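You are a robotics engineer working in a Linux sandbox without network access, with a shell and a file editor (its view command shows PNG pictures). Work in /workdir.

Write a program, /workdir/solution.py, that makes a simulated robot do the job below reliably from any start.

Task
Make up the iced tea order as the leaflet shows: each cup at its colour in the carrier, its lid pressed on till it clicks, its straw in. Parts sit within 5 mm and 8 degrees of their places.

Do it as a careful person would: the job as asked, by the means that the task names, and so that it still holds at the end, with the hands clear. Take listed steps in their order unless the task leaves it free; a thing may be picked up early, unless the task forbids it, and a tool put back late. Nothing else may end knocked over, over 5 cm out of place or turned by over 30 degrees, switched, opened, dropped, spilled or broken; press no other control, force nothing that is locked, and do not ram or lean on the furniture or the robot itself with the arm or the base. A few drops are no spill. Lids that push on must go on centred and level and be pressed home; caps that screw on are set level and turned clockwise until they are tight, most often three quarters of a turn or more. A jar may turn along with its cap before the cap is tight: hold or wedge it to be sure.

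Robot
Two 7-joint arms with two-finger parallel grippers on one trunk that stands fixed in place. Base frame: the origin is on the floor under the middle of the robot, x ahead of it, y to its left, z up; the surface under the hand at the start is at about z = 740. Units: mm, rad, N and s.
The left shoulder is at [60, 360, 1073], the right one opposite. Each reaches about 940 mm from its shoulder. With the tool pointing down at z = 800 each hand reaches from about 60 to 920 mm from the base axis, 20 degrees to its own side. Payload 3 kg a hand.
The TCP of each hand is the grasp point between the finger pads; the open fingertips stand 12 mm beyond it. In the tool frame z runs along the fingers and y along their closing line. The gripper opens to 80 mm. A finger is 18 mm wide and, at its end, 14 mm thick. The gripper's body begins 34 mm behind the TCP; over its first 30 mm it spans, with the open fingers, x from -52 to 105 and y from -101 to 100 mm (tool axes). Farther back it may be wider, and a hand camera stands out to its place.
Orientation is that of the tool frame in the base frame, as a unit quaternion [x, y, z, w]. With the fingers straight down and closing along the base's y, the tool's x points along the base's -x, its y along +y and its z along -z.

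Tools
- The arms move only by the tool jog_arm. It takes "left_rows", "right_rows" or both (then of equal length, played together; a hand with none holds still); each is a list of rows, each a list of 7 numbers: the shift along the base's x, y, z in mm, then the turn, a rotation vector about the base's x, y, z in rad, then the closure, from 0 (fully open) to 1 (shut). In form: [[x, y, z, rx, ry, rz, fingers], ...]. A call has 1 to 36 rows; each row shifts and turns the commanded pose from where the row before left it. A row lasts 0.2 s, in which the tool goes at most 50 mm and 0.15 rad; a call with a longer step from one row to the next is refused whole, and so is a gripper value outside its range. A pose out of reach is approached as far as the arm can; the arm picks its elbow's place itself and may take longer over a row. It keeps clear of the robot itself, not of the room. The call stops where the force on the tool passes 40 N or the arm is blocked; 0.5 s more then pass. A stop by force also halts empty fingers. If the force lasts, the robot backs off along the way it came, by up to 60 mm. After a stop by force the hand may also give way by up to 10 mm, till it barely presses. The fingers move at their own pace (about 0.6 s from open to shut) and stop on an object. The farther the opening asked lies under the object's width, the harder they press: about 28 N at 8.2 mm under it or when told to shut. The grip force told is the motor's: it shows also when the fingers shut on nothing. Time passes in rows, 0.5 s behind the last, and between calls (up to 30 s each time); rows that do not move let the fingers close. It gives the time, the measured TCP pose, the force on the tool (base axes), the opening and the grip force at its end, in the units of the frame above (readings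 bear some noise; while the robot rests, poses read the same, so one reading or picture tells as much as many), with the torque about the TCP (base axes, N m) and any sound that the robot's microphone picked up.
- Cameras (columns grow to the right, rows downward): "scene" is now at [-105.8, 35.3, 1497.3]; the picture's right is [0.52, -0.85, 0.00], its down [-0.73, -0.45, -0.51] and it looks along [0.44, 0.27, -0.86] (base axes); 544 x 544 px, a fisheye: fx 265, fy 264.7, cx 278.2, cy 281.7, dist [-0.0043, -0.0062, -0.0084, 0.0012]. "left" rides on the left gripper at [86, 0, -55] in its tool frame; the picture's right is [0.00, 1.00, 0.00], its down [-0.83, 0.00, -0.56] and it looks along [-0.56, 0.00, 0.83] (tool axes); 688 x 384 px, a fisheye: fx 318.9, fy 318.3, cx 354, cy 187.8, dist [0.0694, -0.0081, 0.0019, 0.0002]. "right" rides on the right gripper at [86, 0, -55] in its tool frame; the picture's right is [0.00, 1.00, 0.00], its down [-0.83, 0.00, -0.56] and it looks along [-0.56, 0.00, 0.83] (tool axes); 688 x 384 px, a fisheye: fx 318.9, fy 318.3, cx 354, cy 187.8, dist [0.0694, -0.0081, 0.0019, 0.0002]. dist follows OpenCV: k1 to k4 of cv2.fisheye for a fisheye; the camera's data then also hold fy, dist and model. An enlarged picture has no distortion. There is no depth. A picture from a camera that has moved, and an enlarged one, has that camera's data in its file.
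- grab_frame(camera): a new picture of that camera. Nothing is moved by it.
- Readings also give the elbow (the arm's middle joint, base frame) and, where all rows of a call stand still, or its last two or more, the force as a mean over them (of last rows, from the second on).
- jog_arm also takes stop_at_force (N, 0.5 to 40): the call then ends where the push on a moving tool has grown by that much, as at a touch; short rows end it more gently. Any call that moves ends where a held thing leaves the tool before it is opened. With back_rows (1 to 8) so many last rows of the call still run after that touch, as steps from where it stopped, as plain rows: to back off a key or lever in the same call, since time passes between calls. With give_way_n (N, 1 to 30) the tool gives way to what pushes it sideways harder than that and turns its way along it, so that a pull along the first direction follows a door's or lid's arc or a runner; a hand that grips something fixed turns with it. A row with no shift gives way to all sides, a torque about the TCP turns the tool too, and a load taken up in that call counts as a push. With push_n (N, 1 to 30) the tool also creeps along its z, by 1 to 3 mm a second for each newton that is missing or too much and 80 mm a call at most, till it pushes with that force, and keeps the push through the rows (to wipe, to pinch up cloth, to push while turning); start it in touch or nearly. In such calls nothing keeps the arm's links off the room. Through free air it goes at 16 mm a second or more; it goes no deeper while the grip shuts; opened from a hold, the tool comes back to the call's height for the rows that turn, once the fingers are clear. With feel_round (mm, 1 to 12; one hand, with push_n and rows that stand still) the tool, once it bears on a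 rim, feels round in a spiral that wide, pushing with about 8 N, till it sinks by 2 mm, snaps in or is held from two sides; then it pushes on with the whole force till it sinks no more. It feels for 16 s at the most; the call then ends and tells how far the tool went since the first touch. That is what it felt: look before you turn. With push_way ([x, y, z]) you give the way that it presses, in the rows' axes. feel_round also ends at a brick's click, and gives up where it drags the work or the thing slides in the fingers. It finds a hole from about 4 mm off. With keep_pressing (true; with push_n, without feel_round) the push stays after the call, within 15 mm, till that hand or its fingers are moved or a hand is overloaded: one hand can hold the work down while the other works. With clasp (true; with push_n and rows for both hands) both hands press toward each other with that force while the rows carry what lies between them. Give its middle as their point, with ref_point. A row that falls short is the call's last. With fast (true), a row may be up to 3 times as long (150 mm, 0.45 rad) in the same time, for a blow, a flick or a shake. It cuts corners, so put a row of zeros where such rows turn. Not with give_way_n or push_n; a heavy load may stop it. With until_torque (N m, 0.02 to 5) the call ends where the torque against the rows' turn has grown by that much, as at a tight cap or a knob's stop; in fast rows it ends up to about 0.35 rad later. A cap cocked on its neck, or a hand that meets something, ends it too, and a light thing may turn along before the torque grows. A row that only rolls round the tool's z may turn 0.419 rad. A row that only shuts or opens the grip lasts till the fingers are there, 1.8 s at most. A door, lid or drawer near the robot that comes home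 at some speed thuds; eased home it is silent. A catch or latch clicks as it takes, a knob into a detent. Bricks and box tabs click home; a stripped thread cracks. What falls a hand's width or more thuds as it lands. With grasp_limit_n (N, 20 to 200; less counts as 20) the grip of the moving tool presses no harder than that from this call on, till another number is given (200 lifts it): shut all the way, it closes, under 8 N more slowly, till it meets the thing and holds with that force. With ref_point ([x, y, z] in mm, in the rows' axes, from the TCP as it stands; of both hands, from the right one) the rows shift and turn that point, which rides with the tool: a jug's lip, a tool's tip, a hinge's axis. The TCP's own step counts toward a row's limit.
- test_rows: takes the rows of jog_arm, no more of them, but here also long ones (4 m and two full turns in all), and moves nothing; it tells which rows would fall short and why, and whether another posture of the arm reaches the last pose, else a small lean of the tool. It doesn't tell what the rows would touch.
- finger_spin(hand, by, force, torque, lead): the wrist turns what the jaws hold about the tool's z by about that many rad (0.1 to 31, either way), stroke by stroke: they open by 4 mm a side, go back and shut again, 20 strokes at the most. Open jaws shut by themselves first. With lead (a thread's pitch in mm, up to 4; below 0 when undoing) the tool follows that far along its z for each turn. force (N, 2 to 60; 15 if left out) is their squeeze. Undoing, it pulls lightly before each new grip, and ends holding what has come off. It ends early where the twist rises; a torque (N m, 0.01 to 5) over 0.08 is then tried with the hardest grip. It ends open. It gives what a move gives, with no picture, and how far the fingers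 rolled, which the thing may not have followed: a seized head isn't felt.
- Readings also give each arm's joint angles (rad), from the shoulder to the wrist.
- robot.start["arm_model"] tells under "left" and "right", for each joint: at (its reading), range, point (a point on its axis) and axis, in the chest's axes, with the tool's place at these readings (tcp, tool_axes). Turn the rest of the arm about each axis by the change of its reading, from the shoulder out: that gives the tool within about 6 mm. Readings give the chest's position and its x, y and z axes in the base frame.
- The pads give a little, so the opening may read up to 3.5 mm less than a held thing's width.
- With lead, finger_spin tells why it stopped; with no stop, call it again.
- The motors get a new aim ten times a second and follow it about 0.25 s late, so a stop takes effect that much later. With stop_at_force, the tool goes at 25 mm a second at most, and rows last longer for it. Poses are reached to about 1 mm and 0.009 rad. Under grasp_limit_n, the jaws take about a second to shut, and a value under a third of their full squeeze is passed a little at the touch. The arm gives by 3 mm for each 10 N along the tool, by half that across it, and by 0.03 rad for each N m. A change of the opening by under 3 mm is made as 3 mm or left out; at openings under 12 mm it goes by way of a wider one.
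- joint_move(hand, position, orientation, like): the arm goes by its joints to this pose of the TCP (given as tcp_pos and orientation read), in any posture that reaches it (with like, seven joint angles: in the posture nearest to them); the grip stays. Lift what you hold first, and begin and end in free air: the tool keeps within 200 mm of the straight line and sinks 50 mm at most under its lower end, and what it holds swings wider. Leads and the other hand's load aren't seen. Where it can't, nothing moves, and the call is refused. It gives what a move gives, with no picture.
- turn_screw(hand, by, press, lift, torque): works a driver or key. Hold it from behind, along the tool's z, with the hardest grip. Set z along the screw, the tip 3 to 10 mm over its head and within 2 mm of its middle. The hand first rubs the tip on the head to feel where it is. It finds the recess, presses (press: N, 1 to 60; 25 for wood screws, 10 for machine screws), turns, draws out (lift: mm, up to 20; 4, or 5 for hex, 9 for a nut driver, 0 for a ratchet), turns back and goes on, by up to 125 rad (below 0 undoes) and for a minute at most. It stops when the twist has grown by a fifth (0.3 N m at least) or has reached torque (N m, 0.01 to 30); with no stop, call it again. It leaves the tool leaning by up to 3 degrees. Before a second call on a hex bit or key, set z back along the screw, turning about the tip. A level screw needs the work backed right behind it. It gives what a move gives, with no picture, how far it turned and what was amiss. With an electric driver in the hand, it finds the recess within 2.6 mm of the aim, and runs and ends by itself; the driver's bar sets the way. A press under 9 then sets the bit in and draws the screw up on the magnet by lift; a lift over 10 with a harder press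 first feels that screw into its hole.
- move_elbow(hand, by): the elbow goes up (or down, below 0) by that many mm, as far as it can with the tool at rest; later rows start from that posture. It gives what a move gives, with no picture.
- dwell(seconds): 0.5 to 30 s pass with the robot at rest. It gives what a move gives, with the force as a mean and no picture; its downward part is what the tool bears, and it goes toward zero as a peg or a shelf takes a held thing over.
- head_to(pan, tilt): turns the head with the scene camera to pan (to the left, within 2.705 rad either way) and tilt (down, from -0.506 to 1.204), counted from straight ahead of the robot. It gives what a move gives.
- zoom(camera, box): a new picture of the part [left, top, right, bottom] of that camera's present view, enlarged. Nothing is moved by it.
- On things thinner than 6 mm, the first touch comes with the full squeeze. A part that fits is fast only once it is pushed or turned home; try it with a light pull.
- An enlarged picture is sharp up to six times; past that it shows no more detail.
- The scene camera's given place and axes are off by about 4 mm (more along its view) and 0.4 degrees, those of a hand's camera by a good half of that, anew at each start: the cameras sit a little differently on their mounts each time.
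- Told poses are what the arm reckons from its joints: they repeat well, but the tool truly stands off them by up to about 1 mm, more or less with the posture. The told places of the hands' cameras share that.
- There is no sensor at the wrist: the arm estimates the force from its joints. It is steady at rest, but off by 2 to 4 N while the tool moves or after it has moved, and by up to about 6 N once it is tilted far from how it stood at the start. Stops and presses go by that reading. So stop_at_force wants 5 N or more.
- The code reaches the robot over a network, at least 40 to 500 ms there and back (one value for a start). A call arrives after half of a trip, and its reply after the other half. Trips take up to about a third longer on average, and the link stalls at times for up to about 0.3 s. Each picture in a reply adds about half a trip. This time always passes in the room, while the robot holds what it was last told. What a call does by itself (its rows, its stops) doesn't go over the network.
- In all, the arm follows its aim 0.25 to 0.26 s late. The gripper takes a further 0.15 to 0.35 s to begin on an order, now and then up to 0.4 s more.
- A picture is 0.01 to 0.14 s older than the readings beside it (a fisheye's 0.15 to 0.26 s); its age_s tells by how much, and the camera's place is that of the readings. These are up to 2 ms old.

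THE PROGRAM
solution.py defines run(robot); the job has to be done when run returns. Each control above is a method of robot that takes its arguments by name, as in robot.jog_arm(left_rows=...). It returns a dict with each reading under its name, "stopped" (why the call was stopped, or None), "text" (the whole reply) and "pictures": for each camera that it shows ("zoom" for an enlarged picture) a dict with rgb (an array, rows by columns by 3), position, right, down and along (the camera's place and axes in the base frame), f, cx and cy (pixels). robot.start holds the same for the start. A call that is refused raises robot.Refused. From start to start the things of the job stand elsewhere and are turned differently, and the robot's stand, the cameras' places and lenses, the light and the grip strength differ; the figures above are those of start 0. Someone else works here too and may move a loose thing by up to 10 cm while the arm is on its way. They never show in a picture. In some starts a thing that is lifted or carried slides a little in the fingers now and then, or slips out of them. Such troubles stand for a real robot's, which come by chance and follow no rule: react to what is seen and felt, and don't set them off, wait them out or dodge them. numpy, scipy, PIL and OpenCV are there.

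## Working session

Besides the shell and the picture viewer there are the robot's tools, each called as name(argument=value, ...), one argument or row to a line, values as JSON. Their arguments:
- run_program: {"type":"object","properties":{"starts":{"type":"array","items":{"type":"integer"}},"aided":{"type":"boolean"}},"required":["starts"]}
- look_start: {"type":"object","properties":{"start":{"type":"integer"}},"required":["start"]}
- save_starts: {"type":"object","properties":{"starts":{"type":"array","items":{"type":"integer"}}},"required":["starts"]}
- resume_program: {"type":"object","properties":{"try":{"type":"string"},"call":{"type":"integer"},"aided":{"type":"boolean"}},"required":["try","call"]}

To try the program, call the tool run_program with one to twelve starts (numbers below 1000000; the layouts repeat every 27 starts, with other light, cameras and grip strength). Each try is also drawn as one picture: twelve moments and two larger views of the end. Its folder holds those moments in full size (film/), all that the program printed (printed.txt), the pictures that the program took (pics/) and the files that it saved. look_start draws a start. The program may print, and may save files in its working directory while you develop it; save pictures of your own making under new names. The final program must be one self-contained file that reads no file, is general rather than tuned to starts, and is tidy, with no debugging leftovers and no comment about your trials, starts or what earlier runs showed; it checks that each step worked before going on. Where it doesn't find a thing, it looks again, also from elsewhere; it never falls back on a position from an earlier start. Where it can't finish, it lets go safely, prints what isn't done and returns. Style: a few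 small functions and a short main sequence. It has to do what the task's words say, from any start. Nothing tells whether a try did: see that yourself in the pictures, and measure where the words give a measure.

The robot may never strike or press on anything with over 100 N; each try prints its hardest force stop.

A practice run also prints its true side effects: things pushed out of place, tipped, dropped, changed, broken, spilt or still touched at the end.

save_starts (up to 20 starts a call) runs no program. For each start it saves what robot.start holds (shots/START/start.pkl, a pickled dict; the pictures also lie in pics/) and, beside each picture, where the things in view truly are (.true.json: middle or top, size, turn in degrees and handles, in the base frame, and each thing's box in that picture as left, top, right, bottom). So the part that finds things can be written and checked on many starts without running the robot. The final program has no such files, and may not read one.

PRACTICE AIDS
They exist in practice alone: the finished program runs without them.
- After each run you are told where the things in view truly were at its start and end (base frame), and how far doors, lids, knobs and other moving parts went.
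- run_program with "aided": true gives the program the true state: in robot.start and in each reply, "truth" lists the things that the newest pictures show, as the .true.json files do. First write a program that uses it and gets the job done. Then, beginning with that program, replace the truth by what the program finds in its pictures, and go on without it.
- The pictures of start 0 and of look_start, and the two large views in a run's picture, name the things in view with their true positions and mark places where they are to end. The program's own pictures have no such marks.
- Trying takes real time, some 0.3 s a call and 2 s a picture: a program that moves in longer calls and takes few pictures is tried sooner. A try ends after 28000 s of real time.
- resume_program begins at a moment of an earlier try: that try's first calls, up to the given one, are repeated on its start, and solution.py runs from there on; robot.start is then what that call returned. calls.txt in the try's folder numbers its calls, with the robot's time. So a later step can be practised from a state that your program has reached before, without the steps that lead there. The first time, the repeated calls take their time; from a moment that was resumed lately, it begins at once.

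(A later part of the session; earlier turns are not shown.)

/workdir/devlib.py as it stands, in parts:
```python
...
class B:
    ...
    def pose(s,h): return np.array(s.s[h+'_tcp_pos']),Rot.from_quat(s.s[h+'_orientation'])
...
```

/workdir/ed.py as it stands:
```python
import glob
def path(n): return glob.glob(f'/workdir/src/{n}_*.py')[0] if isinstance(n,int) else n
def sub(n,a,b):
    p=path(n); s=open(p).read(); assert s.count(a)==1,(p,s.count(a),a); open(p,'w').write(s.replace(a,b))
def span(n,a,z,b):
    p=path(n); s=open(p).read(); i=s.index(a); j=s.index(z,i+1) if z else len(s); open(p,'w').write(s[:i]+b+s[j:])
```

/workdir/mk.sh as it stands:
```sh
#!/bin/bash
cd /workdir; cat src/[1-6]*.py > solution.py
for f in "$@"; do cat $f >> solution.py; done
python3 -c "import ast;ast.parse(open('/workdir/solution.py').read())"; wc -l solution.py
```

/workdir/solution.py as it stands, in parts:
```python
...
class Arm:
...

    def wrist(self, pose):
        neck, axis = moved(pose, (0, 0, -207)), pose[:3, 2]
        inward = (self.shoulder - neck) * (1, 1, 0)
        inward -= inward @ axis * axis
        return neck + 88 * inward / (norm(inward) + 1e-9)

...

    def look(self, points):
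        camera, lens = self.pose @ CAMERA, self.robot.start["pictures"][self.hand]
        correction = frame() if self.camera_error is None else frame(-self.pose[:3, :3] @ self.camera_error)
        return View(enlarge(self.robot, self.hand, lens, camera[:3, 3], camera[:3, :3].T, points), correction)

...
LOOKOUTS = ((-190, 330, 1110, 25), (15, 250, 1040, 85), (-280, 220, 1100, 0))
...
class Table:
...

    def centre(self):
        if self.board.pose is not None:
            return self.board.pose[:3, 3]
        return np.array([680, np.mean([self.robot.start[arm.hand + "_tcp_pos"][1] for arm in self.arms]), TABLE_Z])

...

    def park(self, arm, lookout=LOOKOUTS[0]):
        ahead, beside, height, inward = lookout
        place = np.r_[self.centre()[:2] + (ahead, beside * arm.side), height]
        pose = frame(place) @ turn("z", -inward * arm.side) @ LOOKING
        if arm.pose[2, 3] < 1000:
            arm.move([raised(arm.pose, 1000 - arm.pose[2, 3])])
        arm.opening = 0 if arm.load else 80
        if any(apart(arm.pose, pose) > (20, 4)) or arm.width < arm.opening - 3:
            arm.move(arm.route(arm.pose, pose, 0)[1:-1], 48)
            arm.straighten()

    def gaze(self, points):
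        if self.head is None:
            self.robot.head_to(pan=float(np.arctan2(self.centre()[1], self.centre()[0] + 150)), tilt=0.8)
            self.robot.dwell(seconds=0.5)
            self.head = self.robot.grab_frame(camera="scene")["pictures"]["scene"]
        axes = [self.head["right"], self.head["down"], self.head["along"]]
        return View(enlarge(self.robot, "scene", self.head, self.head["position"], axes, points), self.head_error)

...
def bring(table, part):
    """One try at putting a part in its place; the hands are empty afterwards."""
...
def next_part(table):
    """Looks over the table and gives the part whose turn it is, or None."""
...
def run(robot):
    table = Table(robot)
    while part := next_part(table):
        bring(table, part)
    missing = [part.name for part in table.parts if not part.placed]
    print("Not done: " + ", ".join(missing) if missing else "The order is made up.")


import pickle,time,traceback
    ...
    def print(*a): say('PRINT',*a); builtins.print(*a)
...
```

run_program(
  starts=[94,95,96,97,98,99,100,101,102,103,104,105],
  aided=true,
)

```text
start 94: the program ran to its end; ended at 450 s after 261 calls; force stops 0; side effects: none; picture: runs/030_start94/film.png
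truly, at the start (base frame, mm): pulp cup carrier middle [587.0, 120.0, 771.0], turned -127.0 degrees; yellow tea cup middle [734.0, 302.0, 800.0], turned -57.0 degrees; yellow straw middle [765.0, 90.0, 832.0], turned -90.0 degrees; green tea cup middle [707.0, 467.0, 800.0], turned 67.0 degrees; green straw middle [765.0, 40.0, 832.0], turned -90.0 degrees; red tea cup middle [583.0, 306.0, 800.0], turned -87.0 degrees; red straw middle [765.0, 140.0, 832.0], turned -90.0 degrees; yellow cup lid middle [694.0, -242.0, 760.0], turned 28.0 degrees; green cup lid middle [804.0, -129.0, 760.0], turned 171.0 degrees; red cup lid middle [588.0, -112.0, 760.0], turned 82.0 degrees; grey prep board middle [690.0, 90.0, 746.0], turned -90.0 degrees; wooden straw block middle [765.0, 90.0, 768.0], turned -90.0 degrees
truly, at the end (base frame, mm): pulp cup carrier middle [649.0, 112.0, 771.0], turned -91.0 degrees; yellow tea cup middle [650.0, 196.0, 804.0], turned -91.0 degrees; yellow straw middle [650.0, 197.0, 835.0], turned -91.0 degrees; green tea cup middle [650.0, 113.0, 804.0], turned -90.0 degrees; green straw middle [650.0, 113.0, 835.0], turned -61.0 degrees; red tea cup middle [649.0, 29.0, 804.0], turned -90.0 degrees; red straw middle [649.0, 29.0, 835.0], turned -91.0 degrees; yellow cup lid middle [650.0, 196.0, 853.0], turned 56.0 degrees; green cup lid middle [650.0, 113.0, 853.0], turned -175.0 degrees; red cup lid middle [649.0, 29.0, 853.0], turned 79.0 degrees
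The order is made up.
calls 261 cpu 64

start 95: the program ran to its end; ended at 510 s after 288 calls; force stops 0; side effects: none; picture: runs/030_start95/film.png
truly, at the start (base frame, mm): pulp cup carrier middle [551.0, 45.0, 768.0], turned -88.0 degrees; yellow tea cup middle [813.0, 175.0, 800.0], turned 9.0 degrees; yellow straw middle [770.0, 54.0, 832.0], turned -87.0 degrees; green tea cup middle [681.0, 350.0, 800.0], turned -87.0 degrees; green straw middle [772.0, 4.0, 832.0], turned -87.0 degrees; red tea cup middle [652.0, 237.0, 800.0], turned 96.0 degrees; red straw middle [768.0, 104.0, 832.0], turned -87.0 degrees; yellow cup lid middle [728.0, -215.0, 760.0], turned 103.0 degrees; green cup lid middle [742.0, -111.0, 760.0], turned 21.0 degrees; red cup lid middle [607.0, -172.0, 760.0], turned 146.0 degrees; grey prep board middle [695.0, 50.0, 746.0], turned -87.0 degrees; wooden straw block middle [770.0, 54.0, 768.0], turned -87.0 degrees
truly, at the end (base frame, mm): pulp cup carrier middle [499.0, 84.0, 759.0], turned -88.0 degrees; yellow tea cup middle [496.0, 169.0, 792.0], turned -88.0 degrees; yellow straw middle [496.0, 169.0, 823.0], turned -84.0 degrees; green tea cup middle [499.0, 85.0, 792.0], turned -87.0 degrees; green straw middle [500.0, 85.0, 823.0], turned -84.0 degrees; red tea cup middle [503.0, 1.0, 792.0], turned -88.0 degrees; red straw middle [503.0, 2.0, 823.0], turned -99.0 degrees; yellow cup lid middle [496.0, 169.0, 841.0], turned 148.0 degrees; green cup lid middle [499.0, 85.0, 841.0], turned 31.0 degrees; red cup lid middle [503.0, 1.0, 841.0], turned 175.0 degrees
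carrier: it is not where it was
red cup: it slipped out of the fingers
The order is made up.
calls 288 cpu 77

start 96: the program ran to its end; ended at 439 s after 273 calls; force stops 0; side effects: none; picture: runs/030_start96/film.png
truly, at the start (base frame, mm): pulp cup carrier middle [575.0, 163.0, 771.0], turned 84.0 degrees; yellow tea cup middle [793.0, 276.0, 800.0], turned 19.0 degrees; yellow straw middle [768.0, 121.0, 832.0], turned -93.0 degrees; green tea cup middle [707.0, 469.0, 800.0], turned -18.0 degrees; green straw middle [765.0, 71.0, 832.0], turned -93.0 degrees; red tea cup middle [643.0, 347.0, 800.0], turned 168.0 degrees; red straw middle [771.0, 171.0, 832.0], turned -93.0 degrees; yellow cup lid middle [720.0, -214.0, 760.0], turned 149.0 degrees; green cup lid middle [778.0, -18.0, 760.0], turned 168.0 degrees; red cup lid middle [555.0, -53.0, 760.0], turned 83.0 degrees; grey prep board middle [693.0, 126.0, 746.0], turned -93.0 degrees; wooden straw block middle [768.0, 121.0, 768.0], turned -93.0 degrees
truly, at the end (base frame, mm): pulp cup carrier middle [641.0, 149.0, 771.0], turned -94.0 degrees; yellow tea cup middle [647.0, 233.0, 804.0], turned -95.0 degrees; yellow straw middle [647.0, 233.0, 835.0], turned -97.0 degrees; green tea cup middle [641.0, 150.0, 804.0], turned -94.0 degrees; green straw middle [641.0, 150.0, 835.0], turned -65.0 degrees; red tea cup middle [636.0, 66.0, 804.0], turned -94.0 degrees; red straw middle [635.0, 66.0, 835.0], turned -82.0 degrees; yellow cup lid middle [647.0, 233.0, 853.0], turned -175.0 degrees; green cup lid middle [641.0, 150.0, 853.0], turned 164.0 degrees; red cup lid middle [636.0, 66.0, 853.0], turned 95.0 degrees
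The order is made up.
calls 273 cpu 62

start 97: the program ran to its end; ended at 461 s after 272 calls; force stops 0; side effects: none; picture: runs/030_start97/film.png
truly, at the start (base frame, mm): pulp cup carrier middle [565.0, 50.0, 771.0], turned -80.0 degrees; yellow tea cup middle [755.0, 281.0, 800.0], turned 153.0 degrees; yellow straw middle [730.0, 61.0, 832.0], turned -90.0 degrees; green tea cup middle [704.0, 437.0, 800.0], turned 131.0 degrees; green straw middle [730.0, 11.0, 832.0], turned -90.0 degrees; red tea cup middle [618.0, 251.0, 800.0], turned 46.0 degrees; red straw middle [730.0, 111.0, 832.0], turned -90.0 degrees; yellow cup lid middle [685.0, -272.0, 760.0], turned 103.0 degrees; green cup lid middle [725.0, -79.0, 760.0], turned 57.0 degrees; red cup lid middle [583.0, -135.0, 760.0], turned -160.0 degrees; wooden straw block middle [730.0, 61.0, 768.0], turned -90.0 degrees; grey prep board middle [655.0, 61.0, 746.0], turned -90.0 degrees; iced tea leaflet middle [918.0, 108.0, 873.0], turned -92.0 degrees; cucumber round middle [789.0, -250.0, 1466.0], turned -89.0 degrees; frankfurter piece middle [789.0, 245.0, 1470.0], turned -91.0 degrees; cucumber round middle [789.0, -160.0, 1466.0], turned -86.0 degrees
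truly, at the end (base frame, mm): pulp cup carrier middle [597.0, 61.0, 771.0], turned -90.0 degrees; yellow tea cup middle [597.0, 146.0, 804.0], turned -90.0 degrees; yellow straw middle [597.0, 145.0, 835.0], turned -90.0 degrees; green tea cup middle [597.0, 62.0, 804.0], turned -89.0 degrees; green straw middle [598.0, 61.0, 835.0], turned -90.0 degrees; red tea cup middle [597.0, -22.0, 804.0], turned -90.0 degrees; red straw middle [598.0, -23.0, 835.0], turned -90.0 degrees; yellow cup lid middle [597.0, 146.0, 853.0], turned 134.0 degrees; green cup lid middle [597.0, 62.0, 853.0], turned 75.0 degrees; red cup lid middle [597.0, -22.0, 853.0], turned 168.0 degrees
The order is made up.
calls 272 cpu 65

start 98: the program ran to its end; ended at 404 s after 249 calls; force stops 0; side effects: none; picture: runs/030_start98/film.png
truly, at the start (base frame, mm): pulp cup carrier middle [630.0, 101.0, 771.0], turned -89.0 degrees; yellow tea cup middle [780.0, 230.0, 800.0], turned -116.0 degrees; yellow straw middle [760.0, 102.0, 832.0], turned -89.0 degrees; green tea cup middle [694.0, 442.0, 800.0], turned 42.0 degrees; green straw middle [761.0, 52.0, 832.0], turned -89.0 degrees; red tea cup middle [568.0, 313.0, 800.0], turned -18.0 degrees; red straw middle [760.0, 152.0, 832.0], turned -89.0 degrees; yellow cup lid middle [737.0, -145.0, 760.0], turned 12.0 degrees; green cup lid middle [755.0, -50.0, 760.0], turned 168.0 degrees; red cup lid middle [569.0, -97.0, 760.0], turned 31.0 degrees; grey prep board middle [685.0, 101.0, 746.0], turned -89.0 degrees; wooden straw block middle [760.0, 102.0, 768.0], turned -89.0 degrees
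truly, at the end (base frame, mm): pulp cup carrier middle [632.0, 101.0, 771.0], turned -89.0 degrees; yellow tea cup middle [632.0, 186.0, 804.0], turned -89.0 degrees; yellow straw middle [632.0, 185.0, 835.0], turned -104.0 degrees; green tea cup middle [633.0, 101.0, 804.0], turned -89.0 degrees; green straw middle [633.0, 101.0, 835.0], turned -74.0 degrees; red tea cup middle [634.0, 17.0, 804.0], turned -89.0 degrees; red straw middle [634.0, 17.0, 835.0], turned -73.0 degrees; yellow cup lid middle [632.0, 186.0, 853.0], turned 39.0 degrees; green cup lid middle [633.0, 101.0, 853.0], turned 87.0 degrees; red cup lid middle [634.0, 17.0, 853.0], turned 31.0 degrees
green lid: it lies otherwise than it seemed
The order is made up.
calls 249 cpu 62

start 99: the program ran to its end; ended at 483 s after 277 calls; force stops 0; side effects: none; picture: runs/030_start99/film.png
truly, at the start (base frame, mm): pulp cup carrier middle [647.0, 133.0, 771.0], turned -104.0 degrees; yellow tea cup middle [828.0, 309.0, 800.0], turned 82.0 degrees; yellow straw middle [807.0, 128.0, 832.0], turned -91.0 degrees; green tea cup middle [770.0, 413.0, 800.0], turned -98.0 degrees; green straw middle [806.0, 78.0, 832.0], turned -91.0 degrees; red tea cup middle [606.0, 367.0, 800.0], turned 1.0 degrees; red straw middle [807.0, 178.0, 832.0], turned -91.0 degrees; yellow cup lid middle [762.0, -163.0, 760.0], turned -113.0 degrees; green cup lid middle [851.0, -31.0, 760.0], turned 86.0 degrees; red cup lid middle [627.0, -76.0, 760.0], turned -35.0 degrees; grey prep board middle [732.0, 129.0, 746.0], turned -91.0 degrees
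truly, at the end (base frame, mm): pulp cup carrier middle [673.0, 128.0, 771.0], turned -91.0 degrees; yellow tea cup middle [674.0, 212.0, 804.0], turned -90.0 degrees; yellow straw middle [674.0, 211.0, 835.0], turned -77.0 degrees; green tea cup middle [674.0, 129.0, 804.0], turned -90.0 degrees; green straw middle [674.0, 129.0, 835.0], turned -62.0 degrees; red tea cup middle [673.0, 44.0, 804.0], turned -91.0 degrees; red straw middle [674.0, 45.0, 835.0], turned -91.0 degrees; yellow cup lid middle [674.0, 212.0, 853.0], turned -78.0 degrees; green cup lid middle [674.0, 129.0, 853.0], turned 109.0 degrees; red cup lid middle [673.0, 44.0, 853.0], turned -35.0 degrees
yellow cup: it is not where it was
The order is made up.
calls 277 cpu 66

start 100: the program ran to its end; ended at 448 s after 276 calls; force stops 0; side effects: none; picture: runs/030_start100/film.png
truly, at the start (base frame, mm): pulp cup carrier middle [634.0, 167.0, 771.0], turned 88.0 degrees; yellow tea cup middle [760.0, 390.0, 800.0], turned -90.0 degrees; yellow straw middle [765.0, 190.0, 832.0], turned -90.0 degrees; green tea cup middle [718.0, 510.0, 800.0], turned 18.0 degrees; green straw middle [765.0, 140.0, 832.0], turned -90.0 degrees; red tea cup middle [602.0, 376.0, 800.0], turned 119.0 degrees; red straw middle [765.0, 240.0, 832.0], turned -90.0 degrees; yellow cup lid middle [712.0, -130.0, 760.0], turned 134.0 degrees; green cup lid middle [746.0, 42.0, 760.0], turned -150.0 degrees; red cup lid middle [598.0, -30.0, 760.0], turned 37.0 degrees; grey prep board middle [690.0, 190.0, 746.0], turned -90.0 degrees; wooden straw block middle [765.0, 190.0, 768.0], turned -90.0 degrees
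truly, at the end (base frame, mm): pulp cup carrier middle [634.0, 170.0, 771.0], turned -91.0 degrees; yellow tea cup middle [636.0, 253.0, 804.0], turned -92.0 degrees; yellow straw middle [636.0, 253.0, 835.0], turned -91.0 degrees; green tea cup middle [635.0, 169.0, 804.0], turned -91.0 degrees; green straw middle [635.0, 170.0, 835.0], turned -76.0 degrees; red tea cup middle [633.0, 87.0, 804.0], turned -91.0 degrees; red straw middle [633.0, 87.0, 835.0], turned -91.0 degrees; yellow cup lid middle [636.0, 253.0, 853.0], turned 134.0 degrees; green cup lid middle [635.0, 169.0, 853.0], turned 173.0 degrees; red cup lid middle [633.0, 87.0, 853.0], turned 20.0 degrees
The order is made up.
calls 276 cpu 62

start 101: the program ran to its end; ended at 455 s after 300 calls; force stops 0; side effects: none; picture: runs/030_start101/film.png
truly, at the start (base frame, mm): pulp cup carrier middle [685.0, 206.0, 771.0], turned -94.0 degrees; yellow tea cup middle [798.0, 328.0, 800.0], turned -125.0 degrees; yellow straw middle [815.0, 198.0, 832.0], turned -94.0 degrees; green tea cup middle [765.0, 428.0, 800.0], turned -8.0 degrees; green straw middle [812.0, 148.0, 832.0], turned -94.0 degrees; red tea cup middle [547.0, 418.0, 765.0], turned -98.0 degrees; red straw middle [818.0, 248.0, 832.0], turned -94.0 degrees; yellow cup lid middle [742.0, -160.0, 760.0], turned 135.0 degrees; green cup lid middle [851.0, 41.0, 760.0], turned 67.0 degrees; red cup lid middle [673.0, 25.0, 760.0], turned 176.0 degrees
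truly, at the end (base frame, mm): pulp cup carrier middle [686.0, 205.0, 771.0], turned -94.0 degrees; yellow tea cup middle [692.0, 288.0, 804.0], turned -94.0 degrees; yellow straw middle [693.0, 288.0, 835.0], turned -82.0 degrees; green tea cup middle [687.0, 205.0, 804.0], turned -94.0 degrees; green straw middle [688.0, 205.0, 835.0], turned -67.0 degrees; red tea cup middle [681.0, 121.0, 804.0], turned -92.0 degrees; red straw middle [681.0, 121.0, 835.0], turned -82.0 degrees; yellow cup lid middle [692.0, 288.0, 853.0], turned -119.0 degrees; green cup lid middle [687.0, 205.0, 853.0], turned 61.0 degrees; red cup lid middle [681.0, 121.0, 853.0], turned -148.0 degrees
The order is made up.
calls 300 cpu 63

start 102: the program ran to its end; ended at 499 s after 284 calls; force stops 0; side effects: none; picture: runs/030_start102/film.png
truly, at the start (base frame, mm): pulp cup carrier middle [517.0, 67.0, 771.0], turned 164.0 degrees; yellow tea cup middle [713.0, 211.0, 800.0], turned 67.0 degrees; yellow straw middle [725.0, 61.0, 832.0], turned -89.0 degrees; green tea cup middle [659.0, 337.0, 800.0], turned -95.0 degrees; green straw middle [726.0, 11.0, 832.0], turned -89.0 degrees; red tea cup middle [573.0, 275.0, 800.0], turned 159.0 degrees; red straw middle [724.0, 111.0, 832.0], turned -89.0 degrees; yellow cup lid middle [709.0, -262.0, 760.0], turned -95.0 degrees; green cup lid middle [758.0, -117.0, 760.0], turned 93.0 degrees; red cup lid middle [521.0, -190.0, 759.0], turned 107.0 degrees; grey prep board middle [650.0, 59.0, 746.0], turned -89.0 degrees; wooden straw block middle [725.0, 61.0, 768.0], turned -89.0 degrees; iced tea leaflet middle [916.0, 27.0, 873.0], turned -87.0 degrees
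truly, at the end (base frame, mm): pulp cup carrier middle [590.0, 58.0, 771.0], turned -88.0 degrees; yellow tea cup middle [588.0, 141.0, 804.0], turned -87.0 degrees; yellow straw middle [587.0, 141.0, 835.0], turned -87.0 degrees; green tea cup middle [591.0, 58.0, 804.0], turned -88.0 degrees; green straw middle [591.0, 58.0, 835.0], turned -72.0 degrees; red tea cup middle [593.0, -27.0, 804.0], turned -90.0 degrees; red straw middle [593.0, -27.0, 835.0], turned -87.0 degrees; yellow cup lid middle [588.0, 141.0, 853.0], turned -54.0 degrees; green cup lid middle [591.0, 58.0, 853.0], turned 118.0 degrees; red cup lid middle [593.0, -27.0, 853.0], turned 167.0 degrees
red lid: it lies otherwise than it seemed
The order is made up.
calls 284 cpu 79

start 103: the program ran to its end; ended at 438 s after 280 calls; force stops 0; side effects: none; picture: runs/030_start103/film.png
truly, at the start (base frame, mm): pulp cup carrier middle [564.0, 227.0, 771.0], turned 8.0 degrees; yellow tea cup middle [763.0, 366.0, 800.0], turned -158.0 degrees; yellow straw middle [765.0, 192.0, 832.0], turned -91.0 degrees; green tea cup middle [715.0, 476.0, 800.0], turned 48.0 degrees; green straw middle [764.0, 142.0, 832.0], turned -91.0 degrees; red tea cup middle [663.0, 373.0, 800.0], turned -87.0 degrees; red straw middle [766.0, 242.0, 832.0], turned -91.0 degrees; yellow cup lid middle [725.0, -96.0, 760.0], turned -157.0 degrees; green cup lid middle [790.0, 11.0, 760.0], turned -36.0 degrees; red cup lid middle [591.0, -49.0, 760.0], turned 80.0 degrees; grey prep board middle [690.0, 194.0, 746.0], turned -91.0 degrees; wooden straw block middle [765.0, 192.0, 768.0], turned -91.0 degrees
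truly, at the end (base frame, mm): pulp cup carrier middle [635.0, 174.0, 771.0], turned -92.0 degrees; yellow tea cup middle [639.0, 258.0, 804.0], turned -92.0 degrees; yellow straw middle [639.0, 257.0, 835.0], turned -93.0 degrees; green tea cup middle [636.0, 173.0, 804.0], turned -92.0 degrees; green straw middle [636.0, 174.0, 835.0], turned -78.0 degrees; red tea cup middle [633.0, 90.0, 804.0], turned -91.0 degrees; red straw middle [633.0, 91.0, 835.0], turned -93.0 degrees; yellow cup lid middle [639.0, 258.0, 853.0], turned -175.0 degrees; green cup lid middle [636.0, 173.0, 853.0], turned -82.0 degrees; red cup lid middle [633.0, 90.0, 853.0], turned 91.0 degrees
yellow cup: it slipped out of the fingers
The order is made up.
calls 280 cpu 66

start 104: the program ran to its end; ended at 492 s after 266 calls; force stops 0; side effects: none; picture: runs/030_start104/film.png
truly, at the start (base frame, mm): pulp cup carrier middle [576.0, 130.0, 771.0], turned 128.0 degrees; yellow tea cup middle [789.0, 288.0, 800.0], turned 20.0 degrees; yellow straw middle [765.0, 128.0, 832.0], turned -90.0 degrees; green tea cup middle [717.0, 396.0, 800.0], turned 59.0 degrees; green straw middle [765.0, 78.0, 832.0], turned -90.0 degrees; red tea cup middle [605.0, 351.0, 800.0], turned 135.0 degrees; red straw middle [765.0, 178.0, 832.0], turned -90.0 degrees; yellow cup lid middle [688.0, -222.0, 760.0], turned -70.0 degrees; green cup lid middle [777.0, -31.0, 760.0], turned 168.0 degrees; red cup lid middle [552.0, -100.0, 758.0], turned 51.0 degrees; grey prep board middle [690.0, 128.0, 746.0], turned -90.0 degrees; wooden straw block middle [765.0, 128.0, 768.0], turned -90.0 degrees; cucumber round middle [839.0, -200.0, 1466.0], turned -89.0 degrees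; cucumber round middle [839.0, -110.0, 1466.0], turned -86.0 degrees
truly, at the end (base frame, mm): pulp cup carrier middle [635.0, 128.0, 771.0], turned -90.0 degrees; yellow tea cup middle [636.0, 212.0, 804.0], turned -91.0 degrees; yellow straw middle [636.0, 212.0, 835.0], turned -91.0 degrees; green tea cup middle [636.0, 129.0, 804.0], turned -90.0 degrees; green straw middle [636.0, 129.0, 835.0], turned -75.0 degrees; red tea cup middle [636.0, 45.0, 804.0], turned -90.0 degrees; red straw middle [636.0, 45.0, 835.0], turned -90.0 degrees; yellow cup lid middle [636.0, 212.0, 853.0], turned -39.0 degrees; green cup lid middle [636.0, 129.0, 853.0], turned 177.0 degrees; red cup lid middle [636.0, 45.0, 853.0], turned 55.0 degrees
The order is made up.
calls 266 cpu 64

start 105: the program ran to its end; ended at 478 s after 264 calls; force stops 0; side effects: none; picture: runs/030_start105/film.png
truly, at the start (base frame, mm): pulp cup carrier middle [527.0, 10.0, 771.0], turned -18.0 degrees; yellow tea cup middle [707.0, 163.0, 800.0], turned -20.0 degrees; yellow straw middle [717.0, -5.0, 832.0], turned -92.0 degrees; green tea cup middle [694.0, 332.0, 800.0], turned 63.0 degrees; green straw middle [716.0, -55.0, 832.0], turned -92.0 degrees; red tea cup middle [602.0, 131.0, 800.0], turned -165.0 degrees; red straw middle [719.0, 45.0, 832.0], turned -92.0 degrees; yellow cup lid middle [664.0, -301.0, 760.0], turned 65.0 degrees; green cup lid middle [760.0, -140.0, 760.0], turned -102.0 degrees; red cup lid middle [577.0, -232.0, 760.0], turned -5.0 degrees; grey prep board middle [642.0, -3.0, 746.0], turned -92.0 degrees; wooden straw block middle [717.0, -5.0, 768.0], turned -92.0 degrees
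truly, at the end (base frame, mm): pulp cup carrier middle [587.0, -40.0, 771.0], turned -93.0 degrees; yellow tea cup middle [592.0, 43.0, 804.0], turned -93.0 degrees; yellow straw middle [592.0, 43.0, 835.0], turned -80.0 degrees; green tea cup middle [588.0, -40.0, 804.0], turned -92.0 degrees; green straw middle [587.0, -40.0, 835.0], turned -95.0 degrees; red tea cup middle [584.0, -123.0, 804.0], turned -92.0 degrees; red straw middle [584.0, -123.0, 835.0], turned -94.0 degrees; yellow cup lid middle [592.0, 43.0, 853.0], turned 99.0 degrees; green cup lid middle [588.0, -40.0, 853.0], turned -73.0 degrees; red cup lid middle [584.0, -123.0, 853.0], turned -40.0 degrees
The order is made up.
calls 264 cpu 66
```

```bash
cd /workdir && python3 - <<'E'
from ed import *
sub(4,'''    def centre(self):
''','''    def centre(self):
        """What the cameras look at: the board's middle, or while that is searched for the table before the hands."""
''')
sub(4,'''    def park(self, arm, lookout=LOOKOUTS[0]):
''','''    def park(self, arm, lookout=LOOKOUTS[0]):
        """Takes a hand up and aside, from where it overlooks the board."""
''')
sub(4,'''    def gaze(self, points):
''','''    def gaze(self, points):
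        """The head's view of these points."""
''')
sub(3,'''    def look(self, points):
''','''    def look(self, points):
        """The hand's view of these points."""
''')
sub(3,'''    def wrist(self, pose):
''','''    def wrist(self, pose):
        """Where the wrist is when the tool has that pose."""
''')
sub(6,'''    while part := next_part(table):
        bring(table, part)
''','''    try:
        while part := next_part(table):
            bring(table, part)
    except robot.Refused as refusal:
        print(f"The robot cannot go on: {refusal}")
''')
E
./mk.sh; awk 'length>120' solution.py; cp solution.py old/solution_031.py; cp -r src old/src_031; grep -n -i "truth\|debug\|trial\|pickle\|open(" solution.py; sed -n '/^def deliver/,$p' solution.py
```

```text
1240 solution.py
def deliver(table, arm, part):
    """Brings the held part to its seat, or after several failures to a spare one."""
    for attempt in range(8):
        tool = inv(part.pose) @ arm.pose
        if way := plan(table, part, [arm], [Grip(part.pose, tool, arm.width, 0)], attempt > 5):
            seat = way.seat
            travel(table, arm, waiting(part, seat, tool))
            target = aim(table, arm, part, seat)
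            if target is not None and any(apart(target, seat.base.pose @ seat.pose @ tool) > (15, 8)):
                continue
            if target is not None and lower(arm, part, seat, target):
                return
        table.survey()
    raise Trouble("it does not go into its place")


def stands_well(table):
    """Whether the carrier stands flat and whole on the board or the table, with its labels to the front."""
    pose, inset = inv(table.board.pose) @ table.carrier.pose, table.inset(moved(table.carrier.pose, table.carrier.skin))
    return (tilt_of(pose) < 2 and (inset.min() > -5 or inset.max() < 0) and abs(spin_of(pose)) < 10
            and abs(pose[0, 3]) < 250 and -250 < pose[1, 3] < -15)


def confirm(table, arm, part):
    """Looks at the place where a part belongs, and notes whether it sits there."""
    part.pose = part.base.pose @ part.seat
    if part.kind == "lid" and arm.heard_click:
        part.base.closed, part.shape = True, shape_of("lid on cup", part.colour)
    views = table.inspect(arm, part, part.base if part.kind == "straw" else table.carrier)
    seen = bool(views) and table.measure(part, views, *((THREADED, 0.63) if part.kind == "straw" else ()))
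    if not seen and not part.base.closed:
        part.pose = None
        return
    part.pose = with_label(views, part, part.pose)
    error = inv(part.base.pose @ part.seat) @ part.pose
    sits = norm(levelled(error, part.height / 2)[:3, 3]) < 4 and tilt_of(error) < 7
    part.placed = part.base.closed if part.kind == "lid" else sits and (abs(spin_of(error)) < 5 or part.tries > 4)
    if part.placed and part.kind != "straw":
        part.pose = part.base.pose @ part.seat @ frame(moved(error, (0, 0, part.height)) * (1, 1, 0))


def bring(table, part):
    """One try at putting a part in its place; the hands are empty afterwards."""
    part.tries += 1
    try:
        arm = fetch(table, part)
        if not (part.kind == "lid" and arm.heard_click):
            deliver(table, arm, part)
        arm.load = None
    except (Trouble, table.robot.Refused) as trouble:
        print(f"{part.name}: {trouble}")
        if isinstance(trouble, Lost) and not any(arm.load for arm in table.arms):
            part.pose = None
    for arm in table.arms:
        if arm.opening == 0 or arm.heard_click:
            let_go(table, arm)
            if part.base.placed and norm((part.base.pose @ part.seat - arm.pose)[:2, 3]) < 20:
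                confirm(table, arm, part)
        arm.heard_click = False


def next_part(table):
    """Looks over the table and gives the part whose turn it is, or None."""
    table.survey()
    if table.carrier.pose is None:
        return None
    if stands_well(table):
        table.update(table.carrier, table.settled(table.carrier, table.carrier.pose))
    table.carrier.placed |= stands_well(table) or table.carrier.tries >= MAX_TRIES
    for step in table.steps:
        ready = [part for part in step if not part.placed and part.pose is not None and part.tries < MAX_TRIES
                 and (part.base.placed or part is table.carrier)]
        if ready:
            return min(ready, key=lambda part: part.tries // 3)
    return None


def run(robot):
    table = Table(robot)
    try:
        while part := next_part(table):
            bring(table, part)
    except robot.Refused as refusal:
        print(f"The robot cannot go on: {refusal}")
    missing = [part.name for part in table.parts if not part.placed]
    print("Not done: " + ", ".join(missing) if missing else "The order is made up.")
```

run_program(
  starts=[1000,1001,1002,1003,1004,1005,1006,1007,1008],
  aided=false,
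)

```text
start 1000: the program ran to its end; ended at 422 s after 260 calls; force stops 0; side effects: none; picture: runs/031_start1000/film.png
truly, at the start (base frame, mm): pulp cup carrier middle [598.0, 38.0, 771.0], turned 136.0 degrees; yellow tea cup middle [792.0, 234.0, 800.0], turned -119.0 degrees; yellow straw middle [768.0, 71.0, 832.0], turned -89.0 degrees; green tea cup middle [700.0, 401.0, 800.0], turned -12.0 degrees; green straw middle [770.0, 21.0, 832.0], turned -89.0 degrees; red tea cup middle [662.0, 220.0, 800.0], turned -15.0 degrees; red straw middle [767.0, 121.0, 832.0], turned -89.0 degrees; yellow cup lid middle [722.0, -231.0, 760.0], turned 41.0 degrees; green cup lid middle [795.0, -117.0, 760.0], turned 0.0 degrees; red cup lid middle [611.0, -126.0, 760.0], turned 87.0 degrees; grey prep board middle [693.0, 69.0, 746.0], turned -89.0 degrees; wooden straw block middle [768.0, 71.0, 768.0], turned -89.0 degrees; iced tea leaflet middle [953.0, 65.0, 873.0], turned -89.0 degrees
truly, at the end (base frame, mm): pulp cup carrier middle [667.0, 50.0, 771.0], turned -89.0 degrees; yellow tea cup middle [666.0, 133.0, 804.0], turned -89.0 degrees; yellow straw middle [666.0, 134.0, 835.0], turned -102.0 degrees; green tea cup middle [668.0, 51.0, 804.0], turned -89.0 degrees; green straw middle [667.0, 51.0, 835.0], turned -87.0 degrees; red tea cup middle [670.0, -34.0, 804.0], turned -87.0 degrees; red straw middle [670.0, -34.0, 835.0], turned -87.0 degrees; yellow cup lid middle [666.0, 133.0, 853.0], turned 58.0 degrees; green cup lid middle [668.0, 51.0, 853.0], turned 25.0 degrees; red cup lid middle [670.0, -34.0, 853.0], turned 70.0 degrees
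The order is made up.

start 1001: the program ran to its end; ended at 431 s after 275 calls; force stops 0; side effects: none; picture: runs/031_start1001/film.png
truly, at the start (base frame, mm): pulp cup carrier middle [549.0, -39.0, 770.0], turned 83.0 degrees; yellow tea cup middle [804.0, 151.0, 800.0], turned -79.0 degrees; yellow straw middle [760.0, -20.0, 832.0], turned -92.0 degrees; green tea cup middle [694.0, 317.0, 800.0], turned 37.0 degrees; green straw middle [758.0, -70.0, 832.0], turned -92.0 degrees; red tea cup middle [600.0, 157.0, 800.0], turned -137.0 degrees; red straw middle [761.0, 30.0, 832.0], turned -92.0 degrees; yellow cup lid middle [687.0, -352.0, 760.0], turned -169.0 degrees; green cup lid middle [720.0, -153.0, 760.0], turned 87.0 degrees; red cup lid middle [619.0, -216.0, 760.0], turned -92.0 degrees; grey prep board middle [685.0, -18.0, 746.0], turned -92.0 degrees; wooden straw block middle [760.0, -20.0, 768.0], turned -92.0 degrees
truly, at the end (base frame, mm): pulp cup carrier middle [627.0, -17.0, 771.0], turned -91.0 degrees; yellow tea cup middle [629.0, 66.0, 804.0], turned -91.0 degrees; yellow straw middle [629.0, 65.0, 835.0], turned -78.0 degrees; green tea cup middle [628.0, -18.0, 804.0], turned -91.0 degrees; green straw middle [628.0, -18.0, 835.0], turned -137.0 degrees; red tea cup middle [626.0, -100.0, 804.0], turned -91.0 degrees; red straw middle [626.0, -100.0, 835.0], turned -78.0 degrees; yellow cup lid middle [629.0, 66.0, 853.0], turned -142.0 degrees; green cup lid middle [628.0, -18.0, 853.0], turned 99.0 degrees; red cup lid middle [626.0, -100.0, 853.0], turned -123.0 degrees
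yellow straw: it lies otherwise than it seemed
The order is made up.

start 1002: the program ran to its end; ended at 447 s after 278 calls; force stops 0; side effects: none; picture: runs/031_start1002/film.png
truly, at the start (base frame, mm): pulp cup carrier middle [587.0, 132.0, 771.0], turned 21.0 degrees; yellow tea cup middle [795.0, 293.0, 800.0], turned 59.0 degrees; yellow straw middle [777.0, 111.0, 832.0], turned -90.0 degrees; green tea cup middle [711.0, 442.0, 800.0], turned 27.0 degrees; green straw middle [777.0, 61.0, 832.0], turned -90.0 degrees; red tea cup middle [639.0, 285.0, 800.0], turned -63.0 degrees; red straw middle [778.0, 161.0, 832.0], turned -90.0 degrees; yellow cup lid middle [697.0, -218.0, 760.0], turned 44.0 degrees; green cup lid middle [782.0, -24.0, 760.0], turned 91.0 degrees; red cup lid middle [573.0, -126.0, 760.0], turned 11.0 degrees; grey prep board middle [702.0, 111.0, 746.0], turned -90.0 degrees; wooden straw block middle [777.0, 111.0, 768.0], turned -90.0 degrees
truly, at the end (base frame, mm): pulp cup carrier middle [660.0, 70.0, 771.0], turned -91.0 degrees; yellow tea cup middle [662.0, 154.0, 804.0], turned -87.0 degrees; yellow straw middle [662.0, 154.0, 835.0], turned -106.0 degrees; green tea cup middle [661.0, 71.0, 804.0], turned -90.0 degrees; green straw middle [662.0, 71.0, 835.0], turned -77.0 degrees; red tea cup middle [660.0, -13.0, 804.0], turned -91.0 degrees; red straw middle [660.0, -13.0, 835.0], turned -92.0 degrees; yellow cup lid middle [662.0, 154.0, 853.0], turned 71.0 degrees; green cup lid middle [661.0, 71.0, 853.0], turned 89.0 degrees; red cup lid middle [660.0, -13.0, 853.0], turned 22.0 degrees
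green cup: the fingers did not close on it
The order is made up.

start 1003: the program ran to its end; ended at 398 s after 261 calls; force stops 0; side effects: none; picture: runs/031_start1003/film.png
truly, at the start (base frame, mm): pulp cup carrier middle [590.0, 133.0, 771.0], turned -121.0 degrees; yellow tea cup middle [775.0, 258.0, 800.0], turned -75.0 degrees; yellow straw middle [768.0, 122.0, 832.0], turned -88.0 degrees; green tea cup middle [682.0, 419.0, 800.0], turned -88.0 degrees; green straw middle [770.0, 72.0, 832.0], turned -88.0 degrees; red tea cup middle [579.0, 320.0, 800.0], turned 82.0 degrees; red straw middle [766.0, 172.0, 832.0], turned -88.0 degrees; yellow cup lid middle [728.0, -198.0, 760.0], turned -63.0 degrees; green cup lid middle [771.0, -78.0, 760.0], turned -88.0 degrees; red cup lid middle [589.0, -111.0, 760.0], turned 80.0 degrees; grey prep board middle [693.0, 119.0, 746.0], turned -88.0 degrees; wooden straw block middle [768.0, 122.0, 768.0], turned -88.0 degrees
truly, at the end (base frame, mm): pulp cup carrier middle [635.0, 117.0, 771.0], turned -88.0 degrees; yellow tea cup middle [633.0, 200.0, 804.0], turned -88.0 degrees; yellow straw middle [633.0, 200.0, 835.0], turned -86.0 degrees; green tea cup middle [636.0, 117.0, 804.0], turned -88.0 degrees; green straw middle [636.0, 117.0, 835.0], turned -56.0 degrees; red tea cup middle [640.0, 33.0, 804.0], turned -88.0 degrees; red straw middle [639.0, 34.0, 835.0], turned -71.0 degrees; yellow cup lid middle [633.0, 200.0, 853.0], turned -30.0 degrees; green cup lid middle [636.0, 117.0, 853.0], turned -55.0 degrees; red cup lid middle [640.0, 33.0, 853.0], turned 92.0 degrees
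The order is made up.

start 1004: the program ran to its end; ended at 492 s after 303 calls; force stops 0; side effects: none; picture: runs/031_start1004/film.png
truly, at the start (base frame, mm): pulp cup carrier middle [623.0, 47.0, 771.0], turned -111.0 degrees; yellow tea cup middle [808.0, 220.0, 800.0], turned 10.0 degrees; yellow straw middle [786.0, 46.0, 832.0], turned -90.0 degrees; green tea cup middle [742.0, 346.0, 800.0], turned -111.0 degrees; green straw middle [786.0, -4.0, 832.0], turned -90.0 degrees; red tea cup middle [621.0, 268.0, 800.0], turned 150.0 degrees; red straw middle [786.0, 96.0, 832.0], turned -90.0 degrees; yellow cup lid middle [712.0, -254.0, 760.0], turned -90.0 degrees; green cup lid middle [803.0, -117.0, 760.0], turned -154.0 degrees; red cup lid middle [656.0, -136.0, 760.0], turned -180.0 degrees
truly, at the end (base frame, mm): pulp cup carrier middle [655.0, 65.0, 771.0], turned -89.0 degrees; yellow tea cup middle [654.0, 149.0, 804.0], turned -89.0 degrees; yellow straw middle [654.0, 149.0, 835.0], turned -74.0 degrees; green tea cup middle [656.0, 66.0, 804.0], turned -88.0 degrees; green straw middle [656.0, 66.0, 835.0], turned -74.0 degrees; red tea cup middle [657.0, -18.0, 804.0], turned -88.0 degrees; red straw middle [657.0, -18.0, 835.0], turned -89.0 degrees; yellow cup lid middle [654.0, 149.0, 853.0], turned -58.0 degrees; green cup lid middle [656.0, 66.0, 853.0], turned -138.0 degrees; red cup lid middle [657.0, -18.0, 853.0], turned 152.0 degrees
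yellow cup: it slipped out of the fingers
yellow cup: it slipped out of the fingers
The order is made up.

start 1005: the program ran to its end; ended at 462 s after 303 calls; force stops 0; side effects: none; picture: runs/031_start1005/film.png
truly, at the start (base frame, mm): pulp cup carrier middle [542.0, 16.0, 771.0], turned 51.0 degrees; yellow tea cup middle [722.0, 202.0, 800.0], turned -60.0 degrees; yellow straw middle [710.0, 59.0, 832.0], turned -87.0 degrees; green tea cup middle [650.0, 404.0, 800.0], turned -29.0 degrees; green straw middle [713.0, 9.0, 832.0], turned -87.0 degrees; red tea cup middle [602.0, 266.0, 800.0], turned 86.0 degrees; red straw middle [707.0, 109.0, 832.0], turned -87.0 degrees; yellow cup lid middle [652.0, -244.0, 760.0], turned -87.0 degrees; green cup lid middle [726.0, -125.0, 760.0], turned -27.0 degrees; red cup lid middle [619.0, -164.0, 760.0], turned -164.0 degrees; wooden straw block middle [710.0, 59.0, 768.0], turned -87.0 degrees; grey prep board middle [635.0, 55.0, 746.0], turned -87.0 degrees; iced tea leaflet middle [913.0, 61.0, 873.0], turned -90.0 degrees
truly, at the end (base frame, mm): pulp cup carrier middle [579.0, 50.0, 771.0], turned -87.0 degrees; yellow tea cup middle [574.0, 134.0, 804.0], turned -88.0 degrees; yellow straw middle [574.0, 133.0, 835.0], turned -84.0 degrees; green tea cup middle [580.0, 51.0, 804.0], turned -86.0 degrees; green straw middle [580.0, 51.0, 835.0], turned -83.0 degrees; red tea cup middle [584.0, -32.0, 804.0], turned -87.0 degrees; red straw middle [583.0, -33.0, 835.0], turned -99.0 degrees; yellow cup lid middle [574.0, 134.0, 853.0], turned -55.0 degrees; green cup lid middle [580.0, 51.0, 853.0], turned -23.0 degrees; red cup lid middle [584.0, -32.0,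 853.0], turned 160.0 degrees
carrier: it slipped out of the fingers
red cup: it slipped out of the fingers
The order is made up.

start 1006: the program ran to its end; ended at 487 s after 261 calls; force stops 0; side effects: none; picture: runs/031_start1006/film.png
truly, at the start (base frame, mm): pulp cup carrier middle [679.0, 115.0, 771.0], turned -89.0 degrees; yellow tea cup middle [773.0, 261.0, 800.0], turned 179.0 degrees; yellow straw middle [809.0, 116.0, 832.0], turned -89.0 degrees; green tea cup middle [740.0, 431.0, 800.0], turned 36.0 degrees; green straw middle [810.0, 66.0, 832.0], turned -89.0 degrees; red tea cup middle [672.0, 315.0, 800.0], turned -89.0 degrees; red straw middle [809.0, 166.0, 832.0], turned -89.0 degrees; yellow cup lid middle [741.0, -236.0, 760.0], turned 18.0 degrees; green cup lid middle [785.0, -61.0, 760.0], turned 168.0 degrees; red cup lid middle [659.0, -103.0, 760.0], turned 90.0 degrees; grey prep board middle [734.0, 116.0, 746.0], turned -89.0 degrees; wooden straw block middle [809.0, 117.0, 768.0], turned -89.0 degrees
truly, at the end (base frame, mm): pulp cup carrier middle [680.0, 116.0, 771.0], turned -89.0 degrees; yellow tea cup middle [680.0, 200.0, 804.0], turned -90.0 degrees; yellow straw middle [680.0, 201.0, 835.0], turned -74.0 degrees; green tea cup middle [680.0, 116.0, 804.0], turned -90.0 degrees; green straw middle [679.0, 116.0, 835.0], turned -59.0 degrees; red tea cup middle [682.0, 31.0, 804.0], turned -89.0 degrees; red straw middle [681.0, 31.0, 835.0], turned -104.0 degrees; yellow cup lid middle [680.0, 200.0, 853.0], turned 29.0 degrees; green cup lid middle [680.0, 116.0, 853.0], turned -144.0 degrees; red cup lid middle [682.0, 31.0, 853.0], turned 73.0 degrees
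yellow lid: it lies otherwise than it seemed
The order is made up.

start 1007: the program ran to its end; ended at 456 s after 311 calls; force stops 0; side effects: none; picture: runs/031_start1007/film.png
truly, at the start (base frame, mm): pulp cup carrier middle [641.0, 164.0, 771.0], turned -80.0 degrees; yellow tea cup middle [854.0, 316.0, 800.0], turned 35.0 degrees; yellow straw middle [815.0, 140.0, 832.0], turned -90.0 degrees; green tea cup middle [789.0, 482.0, 800.0], turned -144.0 degrees; red tea cup middle [544.0, 370.0, 765.0], turned 89.0 degrees; red straw middle [815.0, 190.0, 832.0], turned -90.0 degrees; yellow cup lid middle [780.0, -142.0, 760.0], turned 12.0 degrees; green cup lid middle [811.0, -48.0, 760.0], turned -169.0 degrees; red cup lid middle [653.0, -95.0, 760.0], turned -13.0 degrees; grey prep board middle [740.0, 140.0, 746.0], turned -90.0 degrees
truly, at the end (base frame, mm): pulp cup carrier middle [684.0, 141.0, 771.0], turned -91.0 degrees; yellow tea cup middle [686.0, 225.0, 804.0], turned -90.0 degrees; yellow straw middle [685.0, 225.0, 835.0], turned -76.0 degrees; green tea cup middle [685.0, 142.0, 804.0], turned -91.0 degrees; green straw middle [685.0, 142.0, 835.0], turned -61.0 degrees; red tea cup middle [684.0, 58.0, 804.0], turned -88.0 degrees; red straw middle [684.0, 58.0, 835.0], turned -91.0 degrees; yellow cup lid middle [686.0, 225.0, 853.0], turned 55.0 degrees; green cup lid middle [685.0, 142.0, 853.0], turned -116.0 degrees; red cup lid middle [684.0, 58.0, 853.0], turned -16.0 degrees
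The order is made up.

start 1008: the program ran to its end; ended at 424 s after 268 calls; force stops 0; side effects: none; picture: runs/031_start1008/film.png
truly, at the start (base frame, mm): pulp cup carrier middle [537.0, 134.0, 771.0], turned -44.0 degrees; yellow tea cup middle [751.0, 338.0, 800.0], turned 86.0 degrees; yellow straw middle [712.0, 120.0, 832.0], turned -89.0 degrees; green tea cup middle [680.0, 478.0, 800.0], turned 117.0 degrees; green straw middle [714.0, 71.0, 832.0], turned -89.0 degrees; red tea cup middle [530.0, 328.0, 800.0], turned -140.0 degrees; red straw middle [711.0, 170.0, 832.0], turned -89.0 degrees; yellow cup lid middle [674.0, -191.0, 760.0], turned 29.0 degrees; green cup lid middle [760.0, -69.0, 760.0], turned 85.0 degrees; red cup lid middle [528.0, -68.0, 760.0], turned 98.0 degrees; grey prep board middle [637.0, 119.0, 746.0], turned -89.0 degrees; wooden straw block middle [712.0, 121.0, 768.0], turned -89.0 degrees
truly, at the end (base frame, mm): pulp cup carrier middle [593.0, 139.0, 771.0], turned -88.0 degrees; yellow tea cup middle [591.0, 223.0, 804.0], turned -88.0 degrees; yellow straw middle [591.0, 223.0, 835.0], turned -87.0 degrees; green tea cup middle [594.0, 140.0, 804.0], turned -88.0 degrees; green straw middle [594.0, 140.0, 835.0], turned -72.0 degrees; red tea cup middle [596.0, 56.0, 804.0], turned -89.0 degrees; red straw middle [597.0, 55.0, 835.0], turned -86.0 degrees; yellow cup lid middle [591.0, 223.0, 853.0], turned 60.0 degrees; green cup lid middle [594.0, 140.0, 853.0], turned 126.0 degrees; red cup lid middle [596.0, 56.0, 853.0], turned 100.0 degrees
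The order is made up.
```

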